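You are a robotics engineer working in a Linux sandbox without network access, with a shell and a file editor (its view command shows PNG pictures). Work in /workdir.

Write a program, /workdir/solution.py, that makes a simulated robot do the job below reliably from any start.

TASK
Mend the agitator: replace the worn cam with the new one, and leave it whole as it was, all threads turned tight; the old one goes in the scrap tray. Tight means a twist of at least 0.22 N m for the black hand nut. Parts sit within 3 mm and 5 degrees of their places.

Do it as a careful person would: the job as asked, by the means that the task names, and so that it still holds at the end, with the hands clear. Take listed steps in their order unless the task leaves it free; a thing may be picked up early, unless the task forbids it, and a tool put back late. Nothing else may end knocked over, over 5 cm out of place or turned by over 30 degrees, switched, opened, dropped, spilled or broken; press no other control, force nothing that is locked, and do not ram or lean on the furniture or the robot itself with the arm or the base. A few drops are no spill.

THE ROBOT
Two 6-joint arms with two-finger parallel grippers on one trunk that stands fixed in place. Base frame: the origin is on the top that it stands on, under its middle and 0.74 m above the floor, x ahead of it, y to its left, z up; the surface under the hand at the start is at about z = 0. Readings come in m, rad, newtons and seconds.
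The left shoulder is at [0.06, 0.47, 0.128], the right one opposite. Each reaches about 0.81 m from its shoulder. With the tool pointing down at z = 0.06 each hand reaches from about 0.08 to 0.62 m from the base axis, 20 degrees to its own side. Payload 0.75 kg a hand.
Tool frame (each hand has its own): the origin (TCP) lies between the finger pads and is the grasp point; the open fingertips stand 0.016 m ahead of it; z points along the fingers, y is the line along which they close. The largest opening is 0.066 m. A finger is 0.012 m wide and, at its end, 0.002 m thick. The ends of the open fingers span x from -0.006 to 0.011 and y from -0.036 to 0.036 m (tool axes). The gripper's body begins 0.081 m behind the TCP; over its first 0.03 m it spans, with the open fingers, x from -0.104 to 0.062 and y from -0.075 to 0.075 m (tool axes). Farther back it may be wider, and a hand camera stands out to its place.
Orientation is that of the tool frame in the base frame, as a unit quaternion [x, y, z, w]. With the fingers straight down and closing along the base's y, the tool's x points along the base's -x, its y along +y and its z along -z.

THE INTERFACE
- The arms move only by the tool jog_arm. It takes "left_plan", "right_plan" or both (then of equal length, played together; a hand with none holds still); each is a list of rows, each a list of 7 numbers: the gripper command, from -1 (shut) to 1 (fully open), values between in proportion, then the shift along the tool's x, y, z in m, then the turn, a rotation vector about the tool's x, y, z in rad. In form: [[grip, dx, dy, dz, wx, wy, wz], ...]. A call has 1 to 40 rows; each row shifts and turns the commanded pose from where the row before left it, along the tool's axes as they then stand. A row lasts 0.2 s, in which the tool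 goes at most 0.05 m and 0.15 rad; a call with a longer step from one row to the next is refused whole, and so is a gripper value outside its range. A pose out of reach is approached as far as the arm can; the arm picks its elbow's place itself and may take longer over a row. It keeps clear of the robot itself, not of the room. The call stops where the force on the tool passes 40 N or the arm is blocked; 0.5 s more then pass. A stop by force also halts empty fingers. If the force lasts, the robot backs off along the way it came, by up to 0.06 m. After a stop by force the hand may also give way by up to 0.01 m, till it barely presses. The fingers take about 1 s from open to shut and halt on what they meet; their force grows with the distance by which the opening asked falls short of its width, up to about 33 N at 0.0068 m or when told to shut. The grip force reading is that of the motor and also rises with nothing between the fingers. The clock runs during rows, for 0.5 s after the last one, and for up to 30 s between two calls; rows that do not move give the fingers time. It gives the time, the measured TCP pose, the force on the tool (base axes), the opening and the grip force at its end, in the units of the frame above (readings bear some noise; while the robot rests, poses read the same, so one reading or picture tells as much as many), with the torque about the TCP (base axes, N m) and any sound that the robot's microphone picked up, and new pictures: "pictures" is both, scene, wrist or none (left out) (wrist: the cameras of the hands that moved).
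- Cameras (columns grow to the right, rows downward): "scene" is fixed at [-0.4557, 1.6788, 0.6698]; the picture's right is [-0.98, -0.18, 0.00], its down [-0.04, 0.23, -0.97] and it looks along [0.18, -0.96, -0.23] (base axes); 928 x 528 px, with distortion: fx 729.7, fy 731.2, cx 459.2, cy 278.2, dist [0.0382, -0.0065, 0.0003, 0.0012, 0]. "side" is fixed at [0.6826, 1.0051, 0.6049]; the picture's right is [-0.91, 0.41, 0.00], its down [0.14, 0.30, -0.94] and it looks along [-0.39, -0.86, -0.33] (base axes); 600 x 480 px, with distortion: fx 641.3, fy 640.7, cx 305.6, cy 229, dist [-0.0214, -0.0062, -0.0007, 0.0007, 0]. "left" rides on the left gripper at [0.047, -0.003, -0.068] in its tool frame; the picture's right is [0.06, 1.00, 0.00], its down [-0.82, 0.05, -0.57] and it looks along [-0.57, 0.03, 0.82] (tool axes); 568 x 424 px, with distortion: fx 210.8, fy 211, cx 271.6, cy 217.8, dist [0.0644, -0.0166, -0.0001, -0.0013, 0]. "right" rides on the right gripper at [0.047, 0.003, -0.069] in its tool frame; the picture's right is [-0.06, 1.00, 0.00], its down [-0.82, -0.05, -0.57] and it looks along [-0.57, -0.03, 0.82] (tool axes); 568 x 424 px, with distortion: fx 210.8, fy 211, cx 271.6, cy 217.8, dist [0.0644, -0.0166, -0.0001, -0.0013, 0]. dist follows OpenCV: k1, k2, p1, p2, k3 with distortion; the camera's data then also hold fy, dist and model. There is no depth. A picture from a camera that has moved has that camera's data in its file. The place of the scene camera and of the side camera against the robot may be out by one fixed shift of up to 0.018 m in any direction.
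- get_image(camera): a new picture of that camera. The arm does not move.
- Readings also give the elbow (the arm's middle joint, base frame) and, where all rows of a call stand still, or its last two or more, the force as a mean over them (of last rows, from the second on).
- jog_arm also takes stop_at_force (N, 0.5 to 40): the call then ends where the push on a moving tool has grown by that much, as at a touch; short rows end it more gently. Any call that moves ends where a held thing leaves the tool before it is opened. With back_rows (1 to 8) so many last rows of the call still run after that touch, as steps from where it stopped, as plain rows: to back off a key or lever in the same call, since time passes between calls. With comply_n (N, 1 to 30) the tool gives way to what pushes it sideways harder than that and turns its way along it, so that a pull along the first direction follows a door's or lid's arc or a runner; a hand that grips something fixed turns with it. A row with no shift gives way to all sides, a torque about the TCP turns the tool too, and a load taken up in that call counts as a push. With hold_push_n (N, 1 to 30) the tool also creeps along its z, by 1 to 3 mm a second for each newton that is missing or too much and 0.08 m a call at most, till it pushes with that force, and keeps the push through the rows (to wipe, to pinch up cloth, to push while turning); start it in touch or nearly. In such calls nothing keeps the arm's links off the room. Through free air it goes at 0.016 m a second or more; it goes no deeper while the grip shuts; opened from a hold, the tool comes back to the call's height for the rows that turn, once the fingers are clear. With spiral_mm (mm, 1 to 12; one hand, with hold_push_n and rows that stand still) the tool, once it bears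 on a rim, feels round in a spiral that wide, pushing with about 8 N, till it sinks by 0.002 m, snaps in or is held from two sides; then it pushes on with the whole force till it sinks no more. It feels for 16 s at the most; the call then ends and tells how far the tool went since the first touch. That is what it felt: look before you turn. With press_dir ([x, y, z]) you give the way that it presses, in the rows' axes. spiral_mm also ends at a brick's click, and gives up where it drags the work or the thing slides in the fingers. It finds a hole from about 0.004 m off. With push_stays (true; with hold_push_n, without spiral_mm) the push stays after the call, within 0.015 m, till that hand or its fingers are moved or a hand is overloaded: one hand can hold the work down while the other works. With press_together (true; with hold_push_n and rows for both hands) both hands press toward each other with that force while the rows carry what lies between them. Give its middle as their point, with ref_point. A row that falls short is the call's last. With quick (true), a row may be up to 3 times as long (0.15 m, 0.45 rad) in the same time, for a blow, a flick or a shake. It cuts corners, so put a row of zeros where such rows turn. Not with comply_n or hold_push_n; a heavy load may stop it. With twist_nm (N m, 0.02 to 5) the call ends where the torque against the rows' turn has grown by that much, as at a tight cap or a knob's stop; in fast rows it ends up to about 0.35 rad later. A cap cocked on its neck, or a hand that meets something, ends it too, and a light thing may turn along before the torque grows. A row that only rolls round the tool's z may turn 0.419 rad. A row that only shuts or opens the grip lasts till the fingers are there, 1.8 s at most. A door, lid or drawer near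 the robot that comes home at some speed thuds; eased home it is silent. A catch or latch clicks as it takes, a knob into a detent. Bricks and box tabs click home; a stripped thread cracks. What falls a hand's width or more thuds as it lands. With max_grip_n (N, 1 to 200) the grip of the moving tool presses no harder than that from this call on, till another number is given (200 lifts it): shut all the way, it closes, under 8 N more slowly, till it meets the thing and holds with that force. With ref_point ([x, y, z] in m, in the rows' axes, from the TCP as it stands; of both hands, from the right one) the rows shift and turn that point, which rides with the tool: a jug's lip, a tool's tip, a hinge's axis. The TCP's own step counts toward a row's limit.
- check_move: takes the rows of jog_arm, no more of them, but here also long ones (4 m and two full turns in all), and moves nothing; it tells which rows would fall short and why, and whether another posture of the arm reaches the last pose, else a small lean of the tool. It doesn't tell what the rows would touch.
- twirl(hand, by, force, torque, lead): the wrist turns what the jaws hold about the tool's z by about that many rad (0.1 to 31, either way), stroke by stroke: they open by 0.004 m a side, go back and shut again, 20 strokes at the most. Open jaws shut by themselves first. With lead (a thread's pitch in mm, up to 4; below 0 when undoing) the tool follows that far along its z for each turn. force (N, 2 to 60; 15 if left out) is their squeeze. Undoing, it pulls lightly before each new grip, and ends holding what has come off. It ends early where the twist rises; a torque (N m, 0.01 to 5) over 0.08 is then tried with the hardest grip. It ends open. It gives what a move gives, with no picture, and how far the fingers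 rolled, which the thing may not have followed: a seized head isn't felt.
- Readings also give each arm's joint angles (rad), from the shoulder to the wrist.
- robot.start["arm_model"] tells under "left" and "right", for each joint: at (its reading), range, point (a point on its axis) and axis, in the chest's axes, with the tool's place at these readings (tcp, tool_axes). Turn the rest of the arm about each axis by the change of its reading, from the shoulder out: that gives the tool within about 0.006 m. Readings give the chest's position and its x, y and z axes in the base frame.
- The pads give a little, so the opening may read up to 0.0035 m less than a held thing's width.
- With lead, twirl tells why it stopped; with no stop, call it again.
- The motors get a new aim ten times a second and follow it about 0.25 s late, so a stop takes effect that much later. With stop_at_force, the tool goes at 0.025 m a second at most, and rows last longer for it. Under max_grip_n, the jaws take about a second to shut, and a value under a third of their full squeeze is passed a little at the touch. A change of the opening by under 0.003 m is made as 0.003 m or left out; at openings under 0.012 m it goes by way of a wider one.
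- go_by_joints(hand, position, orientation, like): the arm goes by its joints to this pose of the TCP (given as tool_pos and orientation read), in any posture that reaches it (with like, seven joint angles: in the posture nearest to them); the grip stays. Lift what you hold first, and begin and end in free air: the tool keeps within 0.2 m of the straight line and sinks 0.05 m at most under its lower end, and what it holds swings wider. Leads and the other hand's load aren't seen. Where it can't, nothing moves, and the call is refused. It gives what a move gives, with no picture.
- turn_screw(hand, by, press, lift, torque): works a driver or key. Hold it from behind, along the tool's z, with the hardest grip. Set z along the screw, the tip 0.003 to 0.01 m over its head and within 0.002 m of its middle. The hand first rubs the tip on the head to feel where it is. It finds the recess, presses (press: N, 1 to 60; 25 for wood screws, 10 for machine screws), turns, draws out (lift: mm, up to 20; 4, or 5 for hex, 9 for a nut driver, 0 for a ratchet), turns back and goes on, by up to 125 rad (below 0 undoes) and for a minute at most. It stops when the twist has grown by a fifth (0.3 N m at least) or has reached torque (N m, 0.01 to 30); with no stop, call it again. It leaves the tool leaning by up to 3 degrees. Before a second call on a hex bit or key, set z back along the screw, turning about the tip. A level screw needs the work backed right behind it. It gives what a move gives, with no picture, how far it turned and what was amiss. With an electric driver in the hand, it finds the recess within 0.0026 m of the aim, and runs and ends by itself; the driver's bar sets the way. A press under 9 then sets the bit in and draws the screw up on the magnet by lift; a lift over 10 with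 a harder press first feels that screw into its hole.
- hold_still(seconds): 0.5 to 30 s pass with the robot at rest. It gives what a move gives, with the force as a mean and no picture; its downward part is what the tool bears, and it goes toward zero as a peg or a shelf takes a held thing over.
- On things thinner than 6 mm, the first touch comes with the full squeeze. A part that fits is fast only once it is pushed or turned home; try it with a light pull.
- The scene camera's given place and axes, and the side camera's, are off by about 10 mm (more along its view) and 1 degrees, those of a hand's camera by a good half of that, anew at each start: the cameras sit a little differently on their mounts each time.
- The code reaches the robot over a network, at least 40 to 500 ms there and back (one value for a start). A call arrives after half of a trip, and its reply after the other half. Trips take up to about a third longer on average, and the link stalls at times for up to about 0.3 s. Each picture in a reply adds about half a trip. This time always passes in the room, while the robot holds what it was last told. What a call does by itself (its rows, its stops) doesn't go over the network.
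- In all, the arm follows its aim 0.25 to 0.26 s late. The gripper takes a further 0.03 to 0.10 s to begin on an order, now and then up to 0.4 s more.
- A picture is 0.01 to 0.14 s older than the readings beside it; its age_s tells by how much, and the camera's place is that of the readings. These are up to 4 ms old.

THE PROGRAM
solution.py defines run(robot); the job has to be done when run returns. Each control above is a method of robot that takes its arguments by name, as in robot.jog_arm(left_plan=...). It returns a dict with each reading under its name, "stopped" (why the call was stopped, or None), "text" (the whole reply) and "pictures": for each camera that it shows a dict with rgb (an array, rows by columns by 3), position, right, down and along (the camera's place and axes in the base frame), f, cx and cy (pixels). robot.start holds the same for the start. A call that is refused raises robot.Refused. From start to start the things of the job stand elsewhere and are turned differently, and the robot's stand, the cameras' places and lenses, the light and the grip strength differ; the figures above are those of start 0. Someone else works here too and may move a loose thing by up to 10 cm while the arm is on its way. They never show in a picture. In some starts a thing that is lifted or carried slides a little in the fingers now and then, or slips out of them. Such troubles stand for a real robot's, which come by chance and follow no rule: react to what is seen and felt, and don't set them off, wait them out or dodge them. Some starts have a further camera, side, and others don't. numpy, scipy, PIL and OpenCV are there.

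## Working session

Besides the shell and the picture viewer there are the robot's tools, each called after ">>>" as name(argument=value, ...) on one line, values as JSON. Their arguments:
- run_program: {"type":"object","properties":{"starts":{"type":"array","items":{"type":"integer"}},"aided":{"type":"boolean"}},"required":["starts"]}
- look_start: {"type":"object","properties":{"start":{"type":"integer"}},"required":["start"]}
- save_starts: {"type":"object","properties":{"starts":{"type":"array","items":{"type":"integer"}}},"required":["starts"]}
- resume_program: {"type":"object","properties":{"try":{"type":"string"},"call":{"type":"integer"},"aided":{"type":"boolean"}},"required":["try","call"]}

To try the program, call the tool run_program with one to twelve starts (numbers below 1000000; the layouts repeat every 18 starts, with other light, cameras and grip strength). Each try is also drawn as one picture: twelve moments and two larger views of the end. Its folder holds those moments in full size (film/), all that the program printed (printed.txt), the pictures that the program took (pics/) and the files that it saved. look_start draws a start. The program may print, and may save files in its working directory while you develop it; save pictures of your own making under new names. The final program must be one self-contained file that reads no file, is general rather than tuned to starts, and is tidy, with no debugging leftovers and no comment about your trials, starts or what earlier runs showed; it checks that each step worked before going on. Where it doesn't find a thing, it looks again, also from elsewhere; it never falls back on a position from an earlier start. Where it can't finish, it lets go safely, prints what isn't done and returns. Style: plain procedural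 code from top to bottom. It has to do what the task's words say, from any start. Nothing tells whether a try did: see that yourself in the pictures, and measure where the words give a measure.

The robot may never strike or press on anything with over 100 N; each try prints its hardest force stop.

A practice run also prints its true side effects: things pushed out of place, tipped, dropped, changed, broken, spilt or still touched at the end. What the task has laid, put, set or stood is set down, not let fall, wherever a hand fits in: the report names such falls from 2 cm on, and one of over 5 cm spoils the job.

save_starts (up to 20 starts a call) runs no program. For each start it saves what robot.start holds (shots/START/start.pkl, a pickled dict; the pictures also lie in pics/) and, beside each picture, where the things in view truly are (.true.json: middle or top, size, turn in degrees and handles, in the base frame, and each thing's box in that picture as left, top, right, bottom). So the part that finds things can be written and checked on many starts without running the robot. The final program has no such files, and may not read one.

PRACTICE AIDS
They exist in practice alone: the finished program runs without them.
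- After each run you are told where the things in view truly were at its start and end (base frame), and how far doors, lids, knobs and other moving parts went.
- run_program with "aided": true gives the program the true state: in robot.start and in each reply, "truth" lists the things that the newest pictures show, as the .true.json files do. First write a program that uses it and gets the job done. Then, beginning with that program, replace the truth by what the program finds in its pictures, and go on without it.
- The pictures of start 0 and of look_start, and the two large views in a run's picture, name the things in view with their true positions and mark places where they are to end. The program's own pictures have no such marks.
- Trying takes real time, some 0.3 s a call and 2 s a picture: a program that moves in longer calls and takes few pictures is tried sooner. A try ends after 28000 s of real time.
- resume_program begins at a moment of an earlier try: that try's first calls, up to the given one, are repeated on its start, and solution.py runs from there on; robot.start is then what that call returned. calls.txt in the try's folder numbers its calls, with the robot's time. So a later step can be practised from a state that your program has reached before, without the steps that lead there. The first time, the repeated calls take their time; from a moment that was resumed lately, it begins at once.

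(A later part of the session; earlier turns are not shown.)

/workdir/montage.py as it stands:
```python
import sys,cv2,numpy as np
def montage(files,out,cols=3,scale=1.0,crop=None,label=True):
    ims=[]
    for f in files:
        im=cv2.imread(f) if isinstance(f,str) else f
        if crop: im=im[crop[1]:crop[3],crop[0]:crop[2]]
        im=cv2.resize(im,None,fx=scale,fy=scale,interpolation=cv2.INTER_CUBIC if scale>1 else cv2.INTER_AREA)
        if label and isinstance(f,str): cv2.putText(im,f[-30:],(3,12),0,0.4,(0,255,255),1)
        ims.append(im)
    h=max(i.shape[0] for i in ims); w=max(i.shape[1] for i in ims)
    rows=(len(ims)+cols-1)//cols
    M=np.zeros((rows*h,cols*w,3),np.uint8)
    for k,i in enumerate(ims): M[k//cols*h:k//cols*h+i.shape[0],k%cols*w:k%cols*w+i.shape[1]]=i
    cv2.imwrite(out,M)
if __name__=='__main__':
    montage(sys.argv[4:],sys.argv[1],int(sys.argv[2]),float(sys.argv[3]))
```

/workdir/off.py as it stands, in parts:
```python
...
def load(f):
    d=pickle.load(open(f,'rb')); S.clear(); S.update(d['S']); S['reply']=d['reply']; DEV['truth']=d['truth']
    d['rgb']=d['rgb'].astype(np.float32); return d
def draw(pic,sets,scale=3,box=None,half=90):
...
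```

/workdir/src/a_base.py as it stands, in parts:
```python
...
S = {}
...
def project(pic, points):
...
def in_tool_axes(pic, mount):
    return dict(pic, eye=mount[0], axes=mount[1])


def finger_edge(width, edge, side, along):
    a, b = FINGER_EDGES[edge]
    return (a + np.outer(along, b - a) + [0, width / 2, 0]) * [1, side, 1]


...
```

```bash
cd /workdir && cat src/b_fit.py src/c_survey.py src/dev.py
```

```text
# ---------------------------------------------------------------- fitting round things to a picture

def channel(pic, name):
    """An image in which the named colour is bright; 'rgb' is the picture itself."""
    if name not in pic:
        red, _, blue = np.moveaxis(pic['rgb'], 2, 0)
        pic[name] = blue - (0.5 if name == 'white' else 1.0) * red
    return pic[name]


def hidden(eye, points, solids, margin=0.0):
    """Which points are hidden from the eye by upright cylinders on the axis."""
    d = eye - points
    a = (d[:, :2] ** 2).sum(1) + 1e-12
    b = (points[:, :2] * d[:, :2]).sum(1)
    c = (points[:, :2] ** 2).sum(1)
    rise = np.where(np.abs(d[:, 2]) < 1e-9, 1e-9, d[:, 2])
    out = np.zeros(len(points), bool)
    for r, foot, top, _ in solids:
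        square = b * b - a * (c - (r + margin) ** 2)
        root = np.sqrt(np.maximum(square, 0))
        t0, t1 = (foot - margin - points[:, 2]) / rise, (top + margin - points[:, 2]) / rise
        enter = np.maximum(np.maximum((-b - root) / a, np.minimum(t0, t1)), 0)
        leave = np.minimum(np.minimum((-b + root) / a, np.maximum(t0, t1)), 1)
        out |= (square > 0) & (leave > enter)
    return out


def circle(r, z, n=72):
    """Points, tangents and outward directions of a level circle."""
    t = (np.arange(n) + 0.5) * 2 * np.pi / n
    out = np.stack([np.cos(t), np.sin(t), 0 * t], 1)
    return r * out + z * UP, np.cross(UP, out), out


def joined(edges):
    return tuple(np.vstack(column) for column in zip(*edges))


def only(edge, keep):
    return tuple(column[keep] for column in edge)


def flanks(eye, solid, n):
    """The two straight lines of a cylinder's silhouette."""
    r, foot, top, _ = solid
    half = np.arccos(min(1.0, r / max(np.hypot(eye[0], eye[1]), 1e-6)))
    z = np.outer(foot + (top - foot) * (np.arange(n if half > 0.3 else 0) + 0.5) / max(n, 1), UP)
    out = [heading(np.arctan2(eye[1], eye[0]) + sense * half) for sense in (-1, 1)]
    return joined([(r * u + z, 0 * z + UP, 0 * z + u) for u in out])


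def outline(eye, solid, n=72, sides=8):
    """The silhouette of a cylinder."""
    r, foot, top, _ = solid
    X, T, out = circle(r, 0.0, n)
    facing = out @ eye > r
    upper = ~facing if eye[2] > top else facing
    lower = ~facing if eye[2] < foot else facing
    return joined([only((X + top * UP, T, out + UP), upper), only((X + foot * UP, T, out - UP), lower),
                   flanks(eye, solid, sides)])


def solid_edges(eye, solid):
    """The silhouette of a cylinder, the near rim of its top face, and its bore."""
    r, foot, top, bore = solid
    pieces = [outline(eye, solid, 64, int((top - foot) / 0.004))]
    if eye[2] > top + 0.2 * np.hypot(eye[0], eye[1]):
        rim = circle(r, top, 64)
        pieces.append(only(rim, rim[2] @ eye > r))
        if bore:
            pieces.append(circle(bore, top, int(16 + 1600 * bore)))
    return joined(pieces)


def gather_edges(pic, shape, position, axes, reach, cover):
    """Model points of a shape that should be in view, with the edges found near them."""
    seen = []
    for colour, (X, T, out) in shape(axes.T @ (pic['eye'] - position), reach):
        world = X @ axes.T + position
        pixels, normals = edge_normals(pic, world, T @ axes.T, out @ axes.T)
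        free = in_view(pic, world, cover)
        found, strength = find_edges(channel(pic, colour), pixels[free], normals[free], reach)
        seen.append((X[free], found, normals[free], (strength > 5) & inside(pic, found, 2)))
    return tuple(np.concatenate(column) for column in zip(*seen))


def in_view(pic, points, cover=None):
    """Which points lie in the picture, clear of the fingers and of a cover (a fit and its solid)."""
    pixels = project(pic, points)
    free = inside(pic, pixels) & ~lookup(finger_mask(pic), pixels) & ((points - pic['eye']) @ pic['axes'][:, 2] > 0.01)
    if cover is not None:
        position, axes = cover['position'], cover['axes']
        free &= ~hidden((pic['eye'] - position) @ axes, (points - position) @ axes, [cover['solid']], 0.002)
    return free


def fit_shape(pic, shape, position, axes, spread, reaches=(5, 3, 2), cover=None):
    """Fit the place and turn of a thing. spread tells how far each of the six may be from the guess."""
    spread, x = np.array(spread), np.zeros(6)

    def placed(x):
        return position + axes @ x[:3], axes @ rot(x[3:])

    def off(x):
        p, R = placed(x)
        return ((project(pic, X @ R.T + p) - found) * normals).sum(1)

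    for reach in reaches:
        X, found, normals, good = gather_edges(pic, shape, *placed(x), reach, cover)
        expected = len(X)
        X, found, normals = X[good], found[good], normals[good]
        if len(X) < 12:
            return dict(position=position, axes=axes, share=0.0, count=0)
        scale = max(0.35, reach / 8)
        for _ in range(6):
            r = off(x)
            J = np.array([(off(x + 1e-6 * e) - r) / 1e-6 for e in np.eye(6)]).T
            weight = 0.1 / (scale ** 2 + r ** 2)
            x = x - np.linalg.solve(J.T @ (weight[:, None] * J) + np.diag(spread ** -2.0),
                                    J.T @ (weight * r) + x / spread ** 2)
    close = np.abs(off(x)) < 0.8
    p, R = placed(x)
    fit = dict(position=p, axes=R, share=close.sum() / expected, count=int(close.sum()), edges=(X, found, normals))
    dev_fit(pic, shape, fit)  # dev
    return fit


def plan_view(pic, centre, span, step, axes=np.eye(3), cover=None):
    """The picture laid out on a plane: its points, their colours, and which of them are seen."""
    s = np.arange(-round(span / step), round(span / step) + 1) * step
    points = centre + s[None, :, None] * axes[:, 0] + s[:, None, None] * axes[:, 1]
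    pixels = project(pic, points).astype(np.float32)
    colours = cv2.remap(pic['rgb'], pixels, None, cv2.INTER_LINEAR, borderMode=cv2.BORDER_REPLICATE)
    return points, colours, in_view(pic, points.reshape(-1, 3), cover).reshape(points.shape[:2])


def circle_centres(pic, centre, radii, span, axes=np.eye(3), cover=None, most=4):
    """The likeliest centres of concentric circles on a plane, within span of a point."""
    step = max(0.0005, np.linalg.norm(centre - pic['eye']) / 260, span / 200)
    points, colours, seen = plan_view(pic, centre, span + max(radii), step, axes, cover)
    colours = cv2.GaussianBlur(np.sqrt(colours + 10), (0, 0), 1.2)
    gx, gy = cv2.Sobel(colours, -1, 1, 0), cv2.Sobel(colours, -1, 0, 1)
    weight = seen / ((gx * gx + gy * gy).sum(2) + 0.5)
    n = int(max(radii) / step) + 4
    y, x = np.mgrid[-n:n + 1, -n:n + 1]
    band = sum(np.exp(-0.5 * ((np.hypot(x, y) - r / step) / 1.2) ** 2) / np.sqrt(r) for r in radii)
    band, angle = band / band.sum(), 2 * np.arctan2(y, x)
    score = sum(cv2.filter2D(field * weight, -1, band * wave, borderType=cv2.BORDER_CONSTANT) for field, wave in (
        ((gx * gx - gy * gy).sum(2), np.cos(angle)), (2 * (gx * gy).sum(2), np.sin(angle))))
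    score[np.linalg.norm(points - centre, axis=2) > span] = 0
    peaks = (score == cv2.dilate(score, np.ones((9, 9)))) & (score > max(0.06, 0.4 * score.max()))
    return points[peaks][np.argsort(-score[peaks])[:most]]


def colour_fits(name, rgb):
    """Whether colours could be those of the part's top face."""
    red, green, blue = np.moveaxis(np.asarray(rgb, float) + 4, -1, 0)
    return {'new cam': (green > 1.12 * red) & (green > 1.05 * blue),
            'cap': (blue > 1.25 * red) & (blue > 0.98 * green),
            'worn cam': (red > 1.22 * blue) & (red > green) & (red < 190),
            'ring': (red < 1.18 * blue) & (blue < 1.4 * red) & (green < 1.12 * blue) & (green > 65),
            'nut': (green < 115) & (red < 1.35 * blue) & (blue < 1.5 * red)}[name]


def fit_part(pic, name, position, axes, spread):
    """Fit a part, placed by the middle of its underside; gives None unless outline and colour agree."""
    r, foot, top, bore = PARTS[name]
    solid = (r, 0.0, top - foot, bore)
    fit = fit_shape(pic, lambda eye, reach: [('rgb', solid_edges(eye, solid))], position, axes, spread)
    face = circle((r + bore) / 2 if name != 'cap' else 0.8 * r, top - foot, 24)[0] @ fit['axes'].T + fit['position']
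    face = face[in_view(pic, face)]
    if fit['count'] < 35 or fit['share'] < 0.45 or len(face) < 8:
        return None
    colours = sample(pic['rgb'], project(pic, face))
    return dict(fit, solid=solid, colour=np.median(colours, 0)) if colour_fits(name, colours).mean() > 0.65 else None


def best_of(fits):
    return max(filter(None, fits), key=lambda fit: fit['share'] * fit['count'], default=None)


def find_part(pic, name, near, span, axes=np.eye(3), rises=(0.0,), lean=0.02):
    """A part that stands along the axes' z, with its underside within span of near."""
    r, foot, top, bore = PARTS[name]
    lift = (top - foot) * axes[:, 2]
    return best_of(fit_part(pic, name, centre - lift, axes, (0.01, 0.01, 0.003, lean, lean, 1e-5))
                   for rise in rises
                   for centre in circle_centres(pic, near + lift + rise * axes[:, 2], (r, bore), span, axes))


def stack_solids(parts):
    return [AUGER, POST, POST_TOP, THREAD, PIN] + [PARTS[name] for name in parts]


def disc_edges(eye, solids):
    rim = outline(eye, DISC, 120, 0)
    hub = [(0.031, 0.05, 0.127, 0), (0.04, 0.006, 0.05, 0), (0.086, 0.008, 0.03 if eye[2] < 0.2 else 0.009, 0)]
    return only(rim, ~hidden(eye, rim[0], hub) & ~hidden(eye, rim[0], solids, 0.002))


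def stack_edges(eye, parts):
    """What shows of the agitator with these parts on it."""
    solids = stack_solids(parts)
    pieces = [solid_edges(eye, PARTS[name]) for name in parts[-2:]] + [flanks(eye, THREAD, 5), flanks(eye, PIN, 5)]
    if len(parts) < 2:
        pieces += [circle(AUGER[0], AUGER[2]), circle(POST[0], POST[2], 36), flanks(eye, POST, 8)]
    if len(parts) == 2:
        pieces.append(circle(POST_TOP[0], POST_TOP[2], 36))
    edge = joined(pieces)
    return [('white', disc_edges(eye, solids)), ('rgb', only(edge, ~hidden(eye, edge[0], solids, -0.0004)))]


def find_stack(pic, parts, near, span, cover=None):
    """The agitator's axis with these parts on it, by its foot on the table."""
    r, _, top, bore = PARTS[parts[-1]] if parts else AUGER
    radii = (r, bore) if bore else (r,)
    fit = best_of(fit_shape(pic, lambda eye, reach: stack_edges(eye, parts), at_height(centre, 0.0), np.eye(3),
                            (0.01, 0.01, 0.002, 0.015, 0.015, 1e-5), (4, 3, 2), cover)
                  for centre in circle_centres(pic, at_height(near, top), radii, span, cover=cover))
    return fit if fit and fit['share'] > 0.45 and fit['count'] > 50 else None


def axis_at(fit, z):
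    """The point of a fitted axis that lies z above its foot."""
    return fit['position'] + z * fit['axes'][:, 2]


def whole_agitator(eye, reach):
    cap = PARTS['cap']
    return [('white', disc_edges(eye, stack_solids(PARTS))), ('blue', outline(eye, cap))]


def blobs(mask, least):
    count, labels, stats, centres = cv2.connectedComponentsWithStats(mask.astype(np.uint8))
    order = sorted(range(1, count), key=lambda i: -stats[i, 4])
    return [(centres[i], stats[i, 4], labels == i) for i in order[:8] if stats[i, 4] >= least]


def on_bench(point):
    return 0.03 < point[0] < 0.5 and abs(point[1]) < 0.45


def find_agitator(pic, near=None):
    """The whole agitator, found by its blue cap and proved by the outlines of cap and foot."""
    blue = colour_fits('cap', cv2.blur(pic['rgb'], (3, 3))) & ~finger_mask(pic)
    guesses = [at_height(on_plane(pic, centre, 0.205), 0.0) for centre, _, _ in blobs(blue, 150)]
    fits = [fit_shape(pic, whole_agitator, guess, np.eye(3), (0.05, 0.05, 0.02, 0.06, 0.06, 1e-5), (25, 16, 8, 4, 2))
            for guess in filter(on_bench, guesses + ([] if near is None else [near]))]
    return best_of(fit for fit in fits if fit['share'] > 0.55 and fit['count'] > 70)


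def calibrate_arm(hand, views):
    """Find the joints' errors that make the agitator stand upright, on the table, at one place."""
    spread = np.array([1e-4, 0.015, 0.02, 0.035, 0.035, 0.03, 0.02, 0.03])
    usual = np.array([0, 0, 0.01, 0, -0.025, 0, -0.01, 0.03])

    def misfit(x):
        out = []
        for pic, fit in views:
            X, found, normals = fit['edges']
            out.append(((project(aim_picture(pic, x[:8]), X + [x[8], x[9], 0]) - found) * normals).sum(1))
        return np.r_[np.concatenate(out), 3 * (x[:8] - usual) / spread]

    guess = np.r_[usual, views[-1][1]['position'][:2]]
    result = least_squares(misfit, guess, loss='soft_l1', x_scale=0.01)
    S['error'][hand] = result.x[:8]
    ends = np.cumsum([len(fit['edges'][0]) for _, fit in views])
    worst = max(np.median(np.abs(r)) for r in np.split(result.fun, ends)[:-1])
    note('arm', hand, np.degrees(result.x[:6]), result.x[6:8], 'at', result.x[8:] * 1e3, 'worst', worst)  # dev
    return at_height(result.x[8:], 0.0), worst


# ---------------------------------------------------------------- first look and calibration

def rest_pose(hand):
    position = np.array([0.17, 0.29 * SIDE[hand], 0.29])
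    return position, tool_axes(bearing(hand, position))


def view_pose(hand, point, distance, z, tilt=0.0):
    """A pose that looks at a point from a distance before it, on the line from the shoulder."""
    yaw = bearing(hand, point)
    position = at_height(point, z) - distance * heading(yaw)
    return position, tool_axes(yaw, max(tilt, tilt_to_reach(hand, position, yaw)))


def look_for_agitator(hand):
    for x, y in ((0.22, 0.0), (0.22, -0.12), (0.22, 0.12), (0.34, 0.0), (0.14, 0.0)):
        move(hand, view_pose(hand, (x, y), 0.22, 0.3, np.radians(15)))
        pic = photo(hand)
        S['open pics'][hand].append(pic)
        fit = find_agitator(pic)
        if fit:
            return at_height(fit['position'] + 0.2 * fit['axes'][:, 2], 0.0)
    return None


def calibrate(hand):
    """Calibrate one arm and its camera on the agitator; gives the agitator's place."""
    for _ in range(3):
        place = look_for_agitator(hand)
        if place is None or not calibrate_mount(hand, S['open pics'][hand][-3:]):
            continue
        views = []
        for distance, z, tilt in ((0.18, 0.27, 0), (0.2, 0.15, 30), (0.11, 0.23, 10), (0.05, 0.275, 0)):
            move(hand, view_pose(hand, place, distance, z, np.radians(tilt)))
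            pic = photo(hand)
            fit = find_agitator(pic, place)
            if fit is None:
                break
            views.append((pic, fit))
            place, worst = calibrate_arm(hand, views)
            if worst > 1.0:
                break
        else:
            S['open pics'][hand] += [pic for pic, _ in views]
            calibrate_mount(hand, S['open pics'][hand][-6:])
            return calibrate_arm(hand, views)[0]
        S['error'][hand] = np.zeros(8)
        p, R = pose(hand)
        move(hand, (at_height(p, 0.29), R))
    return None


import pickle, os, time
np.set_printoptions(precision=2, suppress=True, linewidth=250)
DEV = dict(calls=0, pics=0, truth={}, on=True)
def note(*a):
    s = ' '.join(f'{x:.3f}' if isinstance(x, (float, np.floating)) else str(x) for x in a)
    if DEV.get('offline'): print(s); return
    with open('dbg.txt', 'a') as f: f.write(f"[{DEV['calls']} {S['reply']['clock']:.0f}s] {s}\n")
def dev_call(name, arguments, reply):
    DEV['calls'] += 1
    for t in reply.get('truth') or []:
        if 'centre' in t: DEV['truth'][t['name']] = t
    ex = [l for l in reply['text'].split('\n') if not l.startswith(('left', 'right', 'chest', 'clock', 'taken', 'stops so far'))]
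    if ex: note('   >>', name, {k: v for k, v in arguments.items() if 'plan' not in k}, ex)
def dev_photo(pic):
    DEV['pics'] += 1; pic['n'] = DEV['pics']
    d = {k: v for k, v in pic.items()}; d['rgb'] = pic['rgb'].astype(np.uint8)
    d['S'] = {k: v for k, v in S.items() if k not in ('robot', 'reply')}; d['truth'] = dict(DEV['truth'])
    d['reply'] = {k: v for k, v in S['reply'].items() if k not in ('pictures',)}
    d['calls'] = DEV['calls']
    pickle.dump(d, open(f"p{pic['n']:03d}.pkl", 'wb'))
def dev_fit(pic, shape, fit):
    if DEV.get('offline'): DEV.setdefault('fits', []).append((pic, fit)); return
    if 'n' in pic:
        X, found, normals = fit['edges']
        with open(f"p{pic['n']:03d}.fit", 'ab') as f: pickle.dump((project(pic, X @ fit['axes'].T + fit['position']), found), f)
NAMES = {'base': 'agitator base', 'auger': 'agitator auger', 'worn cam': 'worn cam', 'new cam': 'new cam', 'ring': 'thrust ring', 'nut': 'black hand nut', 'cap': 'blue softener cap', 'scrap': 'scrap tray'}
def tr(*names):
    out = []
    for n in names:
        t = DEV['truth'].get(NAMES[n])
        if t: out.append(f"{n}:{[round(v*1000) for v in t['centre']]} y{t['yaw']:.0f} t{t['tilt']}")
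    return ' | '.join(out)
def show(h, tag='', *names):
    r = S['reply']; p, R = pose(h)
    note(tag, h, p * 1e3, 'z', np.degrees(R[:2, 2]), 'yaw', np.degrees(yaw_of(R)), 'F', r[h + '_force'], 'Tz', r[h + '_torque'][2], 'w', r[h + '_grip_width'] * 1e3, r[h + '_grasp_force'], tr(*names))
def save_state(name='state'):
    pickle.dump(({k: v for k, v in S.items() if k not in ('robot', 'reply')}, DEV), open(f"{name}_{DEV['calls']}.pkl", 'wb'))
def load_state(robot, f):
    s, d = pickle.load(open(f, 'rb')); S.clear(); S.update(s); S.update(robot=robot, reply=robot.start); DEV.update(d)
```

```bash
cd /workdir && cat off.py e15.py x_ins.py; ls runs/017_start3; cat runs/017_start3/printed.txt | tail; for s in 4 5 11 13 7; do echo == $s; grep -E "mount|arm " runs/017_start$s/dbg.txt; done
```

```text
import glob,sys,os
src=''.join(open(f).read() for f in sorted(glob.glob('/workdir/src/[a-y]_*.py')))+open('/workdir/src/dev.py').read()
exec(compile(src,'src','exec'))
DEV['offline']=True
from montage import montage
def load(f):
    d=pickle.load(open(f,'rb')); S.clear(); S.update(d['S']); S['reply']=d['reply']; DEV['truth']=d['truth']
    d['rgb']=d['rgb'].astype(np.float32); return d
def draw(pic,sets,scale=3,box=None,half=90):
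    im=cv2.resize(pic['rgb'].astype(np.uint8)[...,::-1],None,fx=scale,fy=scale,interpolation=cv2.INTER_CUBIC).copy()
    cols=[(0,0,255),(0,255,0),(255,255,0),(0,255,255),(255,0,255)]
    for k,px in enumerate(sets):
        for u,v in px: cv2.circle(im,(int((u+.5)*scale*4),int((v+.5)*scale*4)),5,cols[k%5],-1,cv2.LINE_AA,2)
    if box is not None:
        im=cv2.copyMakeBorder(im,*(4*[half*scale]),cv2.BORDER_CONSTANT)
        u,v=(np.clip(box,0,[567,423])*scale).astype(int); im=im[v:v+2*half*scale,u:u+2*half*scale]
    return im
def run(robot):
    begin(robot)
    S['open pics']={h:[take_in(h,robot.start['pictures'][h])] for h in HANDS}
    for h in HANDS: move(h,rest_pose(h))
    for h in HANDS:
        A=calibrate(h); note('AGITATOR',h,A*1e3,tr('base'))
        move(h,view_pose(h,A,0.17,0.27),rest_pose(h)); photo(h); note('rest',h,DEV['pics'])
        T=np.array(DEV['truth'][NAMES['new cam' if h=='left' else 'scrap']]['centre'])
        for d,z,t in ((0.03,0.2,0),(0.02,0.11,0),(0.0,0.075,0),(0.02,0.075,25)):
            move(h,view_pose(h,T,d,z,np.radians(t))); photo(h)
        move(h,view_pose(h,T,0.03,0.2),rest_pose(h))
def roll(h,to,rise=0.0,step=0.41,**o):
    a=to-joints(h)[5]; n=int(np.ceil(abs(a)/step))
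    return jog(h,[[0,0,-rise/n,0,0,a/n]]*n,**o)
def in_hand(h,pic,name,dz):
    p,R=pic['tool']; f=find_part(pic,name,p+dz*R[:,2],.012,R@DOWN,(-.006,0,.006),.1)
    S['off']=(f['position']-p)@R; S['ax']=f['axes'][:,2]@R; note('in hand',S['off']*1e3,np.degrees(S['ax'][:2]),f['share']); return f
def tool_for(point,up,R0):
    R=turn_between(R0@S['ax'],up)@R0; return point-R@S['off'],R
def trim(h,miss,down):
    p,R=pose(h); arm=S['off']+[0,0,0.2]
    m=R.T@miss; w=np.cross(arm,m)/(arm@arm); w[2]=0
    return np.r_[np.cross(w,[0,0,0.2])+R.T@(-down*UP),w]
def where(h):
    p,R=pose(h); return p+R@S['off'],R@S['ax']
def creep(h,line,z_end,step=0.004,trim_above=0.0,force=10,log=True):
    for k in range(30):
        x,a=where(h); miss=at_height(line(x[2])-x,0)
        if log: note('   creep z',x[2]*1e3,'miss',miss[:2]*1e3,'lean',np.degrees(a[:2]),'F',S['reply'][h+'_force'])
        if x[2]<z_end+0.001: return True
        r=jog(h,[trim(h,0.8*miss*(x[2]>trim_above),min(step,x[2]-z_end))],stop_at_force=force)
        if r['stopped']: 
            x,a=where(h); note('   stopped z',x[2]*1e3,'miss',(line(x[2])-x)[:2]*1e3,'lean',np.degrees(a[:2])); return False
calls.txt
dbg.txt
film
film.png
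p001.fit
p001.pkl
p002.fit
p002.pkl
p003.fit
p003.pkl
p004.fit
p004.pkl
p005.fit
p005.pkl
p006.fit
p006.pkl
p007.fit
p007.pkl
pics
printed.txt
solution.py
Traceback (most recent call last):
  File "solution.py", line 802, in run
    A=calibrate(h); note('AGITATOR',h,A*1e3,tr('base'))
                                      ~^~~~
TypeError: unsupported operand type(s) for *: 'NoneType' and 'float'
== 4
[4 6s] mount left [-0.81 -2.32 -8.11] [-0.71 -0.26 -0.12] 0.084 210
[6 9s] arm left [ 0.   -0.4   0.24 -2.08  0.84 -0.01] [-0.01  0.03] at [193.86 -82.01] worst 0.199
[8 11s] arm left [-0.   -0.75  0.78 -2.11  0.4  -1.  ] [-0.01 -0.  ] at [191.25 -83.11] worst 0.243
[10 14s] arm left [-0.   -0.48  0.54 -2.11  0.45 -0.98] [-0.02 -0.01] at [191.44 -83.78] worst 0.341
[12 16s] arm left [ 0.   -0.73  1.08 -2.12  0.06 -1.  ] [-0.03  0.  ] at [191.22 -82.87] worst 0.325
[12 16s] mount left [-0.82 -2.32 -8.09] [-0.7  -0.25 -0.12] 0.077 620
[12 16s] arm left [ 0.   -0.73  1.08 -2.12  0.05 -0.99] [-0.03  0.  ] at [191.22 -82.9 ] worst 0.323
[25 33s] mount right [-1.88 -1.14  2.81] [-0.33  0.82  0.56] 0.127 210
[27 35s] arm right [ 0.   -0.14 -0.58 -1.98  1.26 -0.02] [-0.01  0.03] at [193.95 -96.15] worst 0.239
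[29 37s] arm right [-0.   -0.16 -0.48 -2.12  0.88 -1.71] [-0.01 -0.03] at [190.82 -92.66] worst 0.324
[31 40s] arm right [ 0.    0.04 -0.78 -2.03  0.67 -2.2 ] [ 0.01 -0.03] at [189.43 -90.75] worst 0.390
[33 42s] arm right [ 0.    0.23 -1.08 -2.    0.77 -2.36] [ 0.02 -0.04] at [189.01 -90.09] worst 0.404
[33 42s] mount right [-1.91 -0.96  2.81] [-0.26  0.85  0.62] 0.106 614
[33 42s] arm right [ 0.    0.22 -1.06 -1.93  0.74 -2.45] [ 0.02 -0.04] at [188.79 -90.02] worst 0.449
== 5
[4 7s] mount left [-3.26  3.83 -2.21] [-0.59 -0.06 -0.2 ] 0.106 211
[6 9s] arm left [-0.   -0.47  0.12  0.97 -1.25  0.01] [-0.01  0.03] at [ 185.03 -114.83] worst 0.217
[8 11s] arm left [ 0.   -0.88  0.75  0.92 -1.6  -0.63] [-0.01 -0.01] at [ 183.32 -114.6 ] worst 0.199
[10 13s] arm left [ 0.   -0.96  1.23  0.93 -2.17 -0.85] [-0.02 -0.  ] at [ 182.5  -114.45] worst 0.241
[12 15s] arm left [ 0.   -1.04  1.35  0.92 -2.19 -0.78] [-0.02  0.  ] at [ 182.63 -113.96] worst 0.246
[12 15s] mount left [-3.28  3.82 -2.19] [-0.58 -0.05 -0.21] 0.082 618
[12 15s] arm left [ 0.   -1.04  1.35  0.91 -2.2  -0.79] [-0.02  0.  ] at [ 182.64 -114.01] worst 0.244
[25 32s] mount right [-4.81 -4.05  6.03] [0.81 0.17 0.14] 0.153 202
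[27 34s] arm right [-0.   -0.1  -1.23  2.07  1.85  0.02] [-0.01  0.03] at [ 180.44 -115.66] worst 0.195
[29 36s] arm right [-0.   -0.14 -1.08  1.54  1.46 -0.86] [-0.01 -0.04] at [ 182.24 -113.7 ] worst 0.497
[31 38s] arm right [ 0.    0.09 -1.3   1.87  1.3  -2.02] [ 0.   -0.04] at [ 177.16 -110.98] worst 0.615
[33 40s] arm right [ 0.    0.2  -1.65  1.95  1.28 -2.32] [ 0.03 -0.04] at [ 176.4  -109.49] worst 0.668
[33 40s] mount right [-4.87 -3.8   6.  ] [0.91 0.25 0.23] 0.128 590
[33 40s] arm right [ 0.    0.18 -1.64  2.04  1.21 -2.42] [ 0.03 -0.04] at [ 176.11 -109.23] worst 0.729
== 11
[4 6s] mount left [0.49 4.06 2.17] [-0.01  0.4  -0.18] 0.074 212
[6 8s] arm left [-0.   -0.47  0.08 -2.14  1.97  0.  ] [-0.01  0.03] at [201.   -46.42] worst 0.250
[8 10s] arm left [ 0.   -1.01  0.95 -2.41  1.04  1.72] [-0.01 -0.08] at [208.54 -46.96] worst 0.457
[10 13s] arm left [ 0.   -2.06  2.33 -2.3   0.72  0.71] [-0.01 -0.03] at [203.46 -42.18] worst 0.608
[12 15s] arm left [ 0.   -1.31  1.43 -2.24  1.13  0.73] [-0.02 -0.04] at [203.54 -43.7 ] worst 0.641
[12 15s] mount left [0.48 4.01 2.18] [-0.03  0.42 -0.19] 0.070 602
[12 15s] arm left [ 0.   -1.31  1.43 -2.23  1.12  0.71] [-0.02 -0.04] at [203.51 -43.72] worst 0.637
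[25 30s] mount right [  5.28   3.79 -14.48] [-0.17 -1.05  0.66] 0.078 207
[27 31s] arm right [-0.   -0.21 -0.23 -1.78  1.99 -0.  ] [-0.01  0.03] at [205.59 -55.53] worst 0.182
[29 34s] arm right [-0.   -0.11 -0.25 -1.8   1.53 -0.74] [-0.01 -0.04] at [204.86 -51.35] worst 0.221
[31 36s] arm right [ 0.   -0.11 -0.46 -1.8   1.48 -0.91] [ 0.01 -0.04] at [204.58 -50.51] worst 0.251
[33 38s] arm right [ 0.   -0.18 -0.49 -1.82  1.34 -0.84] [ 0.03 -0.04] at [204.87 -50.49] worst 0.339
[33 38s] mount right [  5.25   3.96 -14.42] [-0.09 -1.04  0.7 ] 0.078 627
[33 38s] arm right [ 0.   -0.19 -0.48 -1.76  1.34 -0.89] [ 0.03 -0.04] at [204.72 -50.47] worst 0.354
== 13
[4 6s] mount left [11.55  3.12 -7.13] [-0.85 -0.09 -0.62] 0.086 208
[6 7s] arm left [-0.   -0.22  0.07  0.05 -2.07  0.  ] [-0.01  0.03] at [276.33  31.91] worst 0.167
[8 9s] arm left [-0.   -0.17  0.15  0.3  -2.62 -2.84] [-0.01 -0.02] at [268.96  24.04] worst 0.332
[10 11s] arm left [ 0.   -0.05  0.16  0.27 -2.9  -2.91] [-0.01 -0.02] at [269.18  23.44] worst 0.321
[12 12s] arm left [ 0.   -0.49  0.81  0.2  -3.2  -2.5 ] [-0.01 -0.01] at [269.5   25.91] worst 0.399
[12 12s] mount left [11.55  3.08 -7.06] [-0.87 -0.1  -0.62] 0.083 639
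[12 12s] arm left [ 0.   -0.5   0.82  0.21 -3.19 -2.51] [-0.01 -0.01] at [269.44  25.93] worst 0.393
[25 25s] mount right [-2.07  1.22  2.63] [ 0.31  0.05 -0.02] 0.088 209
[27 27s] arm right [-0.   -0.69 -0.23  0.48  1.84  0.  ] [-0.01  0.03] at [248.19  28.75] worst 0.164
[29 29s] arm right [-0.   -1.51  0.82 -0.02  1.6   3.75] [-0.01 -0.01] at [260.47  18.88] worst 0.518
[31 30s] arm right [-0.   -1.31  0.73  0.1   1.33  2.45] [-0.01 -0.02] at [256.51  22.11] worst 0.522
[33 32s] arm right [-0.   -0.88  0.19  0.25  1.52  1.92] [-0.01 -0.02] at [254.93  24.33] worst 0.729
[33 32s] mount right [-2.1   1.32  2.66] [0.36 0.07 0.01] 0.080 647
[33 32s] arm right [-0.   -0.89  0.19  0.29  1.52  1.89] [-0.01 -0.02] at [254.84  24.39] worst 0.790
== 7
[4 6s] mount left [-7.93  0.7  -1.54] [-0.38 -0.17 -0.03] 0.102 201
[6 8s] arm left [-0.   -0.28 -0.91  0.77  0.88  0.01] [-0.01  0.03] at [169.08   5.02] worst 0.264
[8 10s] arm left [-0.   -0.11 -0.98  0.32  0.31  1.42] [-0.01 -0.12] at [177.73   1.89] worst 0.482
[10 12s] arm left [-0.    0.11 -1.56  0.43  0.42  0.78] [ 0.02 -0.12] at [175.42  -0.17] worst 0.655
[12 13s] arm left [-0.   -0.53 -0.4   0.54  0.26  0.33] [-0.02 -0.09] at [172.31   5.03] worst 0.950
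[12 13s] mount left [-7.93  0.62 -1.55] [-0.43 -0.17 -0.06] 0.084 623
[12 13s] arm left [-0.   -0.53 -0.4   0.57  0.26  0.3 ] [-0.02 -0.09] at [172.21   5.01] worst 1.024
[25 27s] mount right [ 3.37 -6.27 -3.05] [ 0.39 -0.23  0.37] 0.147 210
[27 29s] arm right [ 0.   -0.32 -0.2  -1.97  1.15 -0.02] [-0.01  0.03] at [175.01   2.76] worst 0.158
[29 31s] arm right [-0.   -0.54  0.15 -2.08  0.61  0.8 ] [-0.01 -0.04] at [178.62   4.44] worst 0.203
[31 33s] arm right [-0.   -0.53  0.19 -2.06  0.41  0.54] [-0.   -0.03] at [177.66   4.7 ] worst 0.365
[33 34s] arm right [-0.   -0.58  0.38 -2.04  0.29  0.59] [-0.01 -0.03] at [177.59   3.96] worst 0.408
[33 34s] mount right [ 3.43 -6.2  -3.11] [ 0.43 -0.26  0.39] 0.139 616
[33 34s] arm right [-0.   -0.57  0.39 -2.02  0.32  0.56] [-0.01 -0.03] at [177.5    3.85] worst 0.382
```

```bash
cd /workdir && cat montage.py; cat shots/3/pics/*left*.json | head -60; cat start0/pics/000_left.json
```

```text
import sys,cv2,numpy as np
def montage(files,out,cols=3,scale=1.0,crop=None,label=True):
    ims=[]
    for f in files:
        im=cv2.imread(f) if isinstance(f,str) else f
        if crop: im=im[crop[1]:crop[3],crop[0]:crop[2]]
        im=cv2.resize(im,None,fx=scale,fy=scale,interpolation=cv2.INTER_CUBIC if scale>1 else cv2.INTER_AREA)
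        if label and isinstance(f,str): cv2.putText(im,f[-30:],(3,12),0,0.4,(0,255,255),1)
        ims.append(im)
    h=max(i.shape[0] for i in ims); w=max(i.shape[1] for i in ims)
    rows=(len(ims)+cols-1)//cols
    M=np.zeros((rows*h,cols*w,3),np.uint8)
    for k,i in enumerate(ims): M[k//cols*h:k//cols*h+i.shape[0],k%cols*w:k%cols*w+i.shape[1]]=i
    cv2.imwrite(out,M)
if __name__=='__main__':
    montage(sys.argv[4:],sys.argv[1],int(sys.argv[2]),float(sys.argv[3]))
{"position": [0.2636, 0.1677, 0.3714], "right": [-0.0575, 0.9983, 0.017], "down": [0.8236, 0.0379, 0.566], "along": [0.5644, 0.0465, -0.8242], "f": 210.8, "cx": 271.6, "cy": 217.8, "fy": 211.0, "dist": [0.0644, -0.0166, -0.0001, -0.0013, 0], "model": "radial", "age_s": 0.11}{"time_s": 0.0, "things": [{"name": "agitator base", "centre": [0.257, -0.001, 0.096], "size": [0.18, 0.18, 0.192], "yaw": -78.0, "tilt": 0, "foot_top_z": [0.0, 0.192], "box": [20, -9, 235, 120]}, {"name": "agitator auger", "centre": [0.257, -0.001, 0.09], "size": [0.052, 0.049, 0.07], "yaw": -78.0, "tilt": 0, "foot_top_z": [0.055, 0.125], "box": [95, -9, 170, 71]}, {"name": "new cam", "centre": [0.295, 0.285, 0.016], "size": [0.052, 0.052, 0.022], "yaw": -90.0, "tilt": 0, "foot_top_z": [0.005, 0.027], "box": [348, 85, 391, 129]}, {"name": "thrust ring", "centre": [0.257, -0.001, 0.153], "size": [0.048, 0.046, 0.012], "yaw": -78.0, "tilt": 0, "foot_top_z": [0.147, 0.159], "box": [74, -9, 115, 60]}, {"name": "black hand nut", "centre": [0.257, -0.001, 0.169], "size": [0.034, 0.032, 0.021], "yaw": -78.0, "tilt": 0, "foot_top_z": [0.159, 0.18], "box": [75, -7, 95, 46]}, {"name": "blue softener cap", "centre": [0.257, -0.001, 0.201], "size": [0.056, 0.053, 0.04], "yaw": -78.0, "tilt": 0, "foot_top_z": [0.181, 0.221], "box": [-35, -9, 88, 64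]}, {"name": "worn cam", "centre": [0.257, -0.001, 0.136], "size": [0.047, 0.047, 0.022], "yaw": -78.0, "tilt": 0, "foot_top_z": [0.125, 0.147], "box": [94, -9, 129, 60]}, {"name": "scrap tray", "top": [0.311, -0.236, 0.005], "size": [0.134, 0.114], "yaw": -82.0}, {"name": "spares tray", "centre": [0.315, 0.24, 0.007], "size": [0.2, 0.17, 0.014], "yaw": -90.0, "tilt": 0, "foot_top_z": [0.0, 0.014], "box": [262, 32, 430, 180]}, {"name": "scrap tray", "centre": [0.311, -0.236, 0.015], "size": [0.14, 0.12, 0.03], "yaw": -82.0, "tilt": 0, "foot_top_z": [0.0, 0.03], "box": [-35, 44, 74, 117]}, {"name": "agitator leaflet", "centre": [0.543, -0.047, 0.133], "size": [0.42, 0.193, 0.265], "yaw": -91.0, "tilt": 0, "foot_top_z": [0.0, 0.265], "box": [-35, 156, 273, 399]}]}{"position": [0.2325, 0.07, 0.3707], "right": [-0.053, 0.9984, 0.0202], "down": [0.8233, 0.0322, 0.5668], "along": [0.5653, 0.0468, -0.8236], "f": 210.8, "cx": 271.6, "cy": 217.8, "fy": 211.0, "dist": [0.0644, -0.0166, -0.0001, -0.0013, 0], "model": "radial", "age_s": 0.022}
```

```bash
cd /workdir && cat > t2.py <<'EOF'
exec(open('off.py').read())
ims=[]
for f in ['runs/017_start3/p001.pkl','runs/017_start3/p004.pkl','runs/017_start13/p001.pkl','runs/017_start11/p011.pkl']:
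    pic=load(f); hand=pic['hand']
    view=in_tool_axes(pic,S['given mount'][hand])
    sets=[project(view,finger_edge(pic['width'],e,s,np.linspace(0,1,12))) for e in range(3) for s in (-1,1)]
    ims.append(draw(pic,sets,scale=2)[200:])
montage(ims,'v/a.png',2,0.8)
EOF
python3 t2.py
```

```text
(no output)
```

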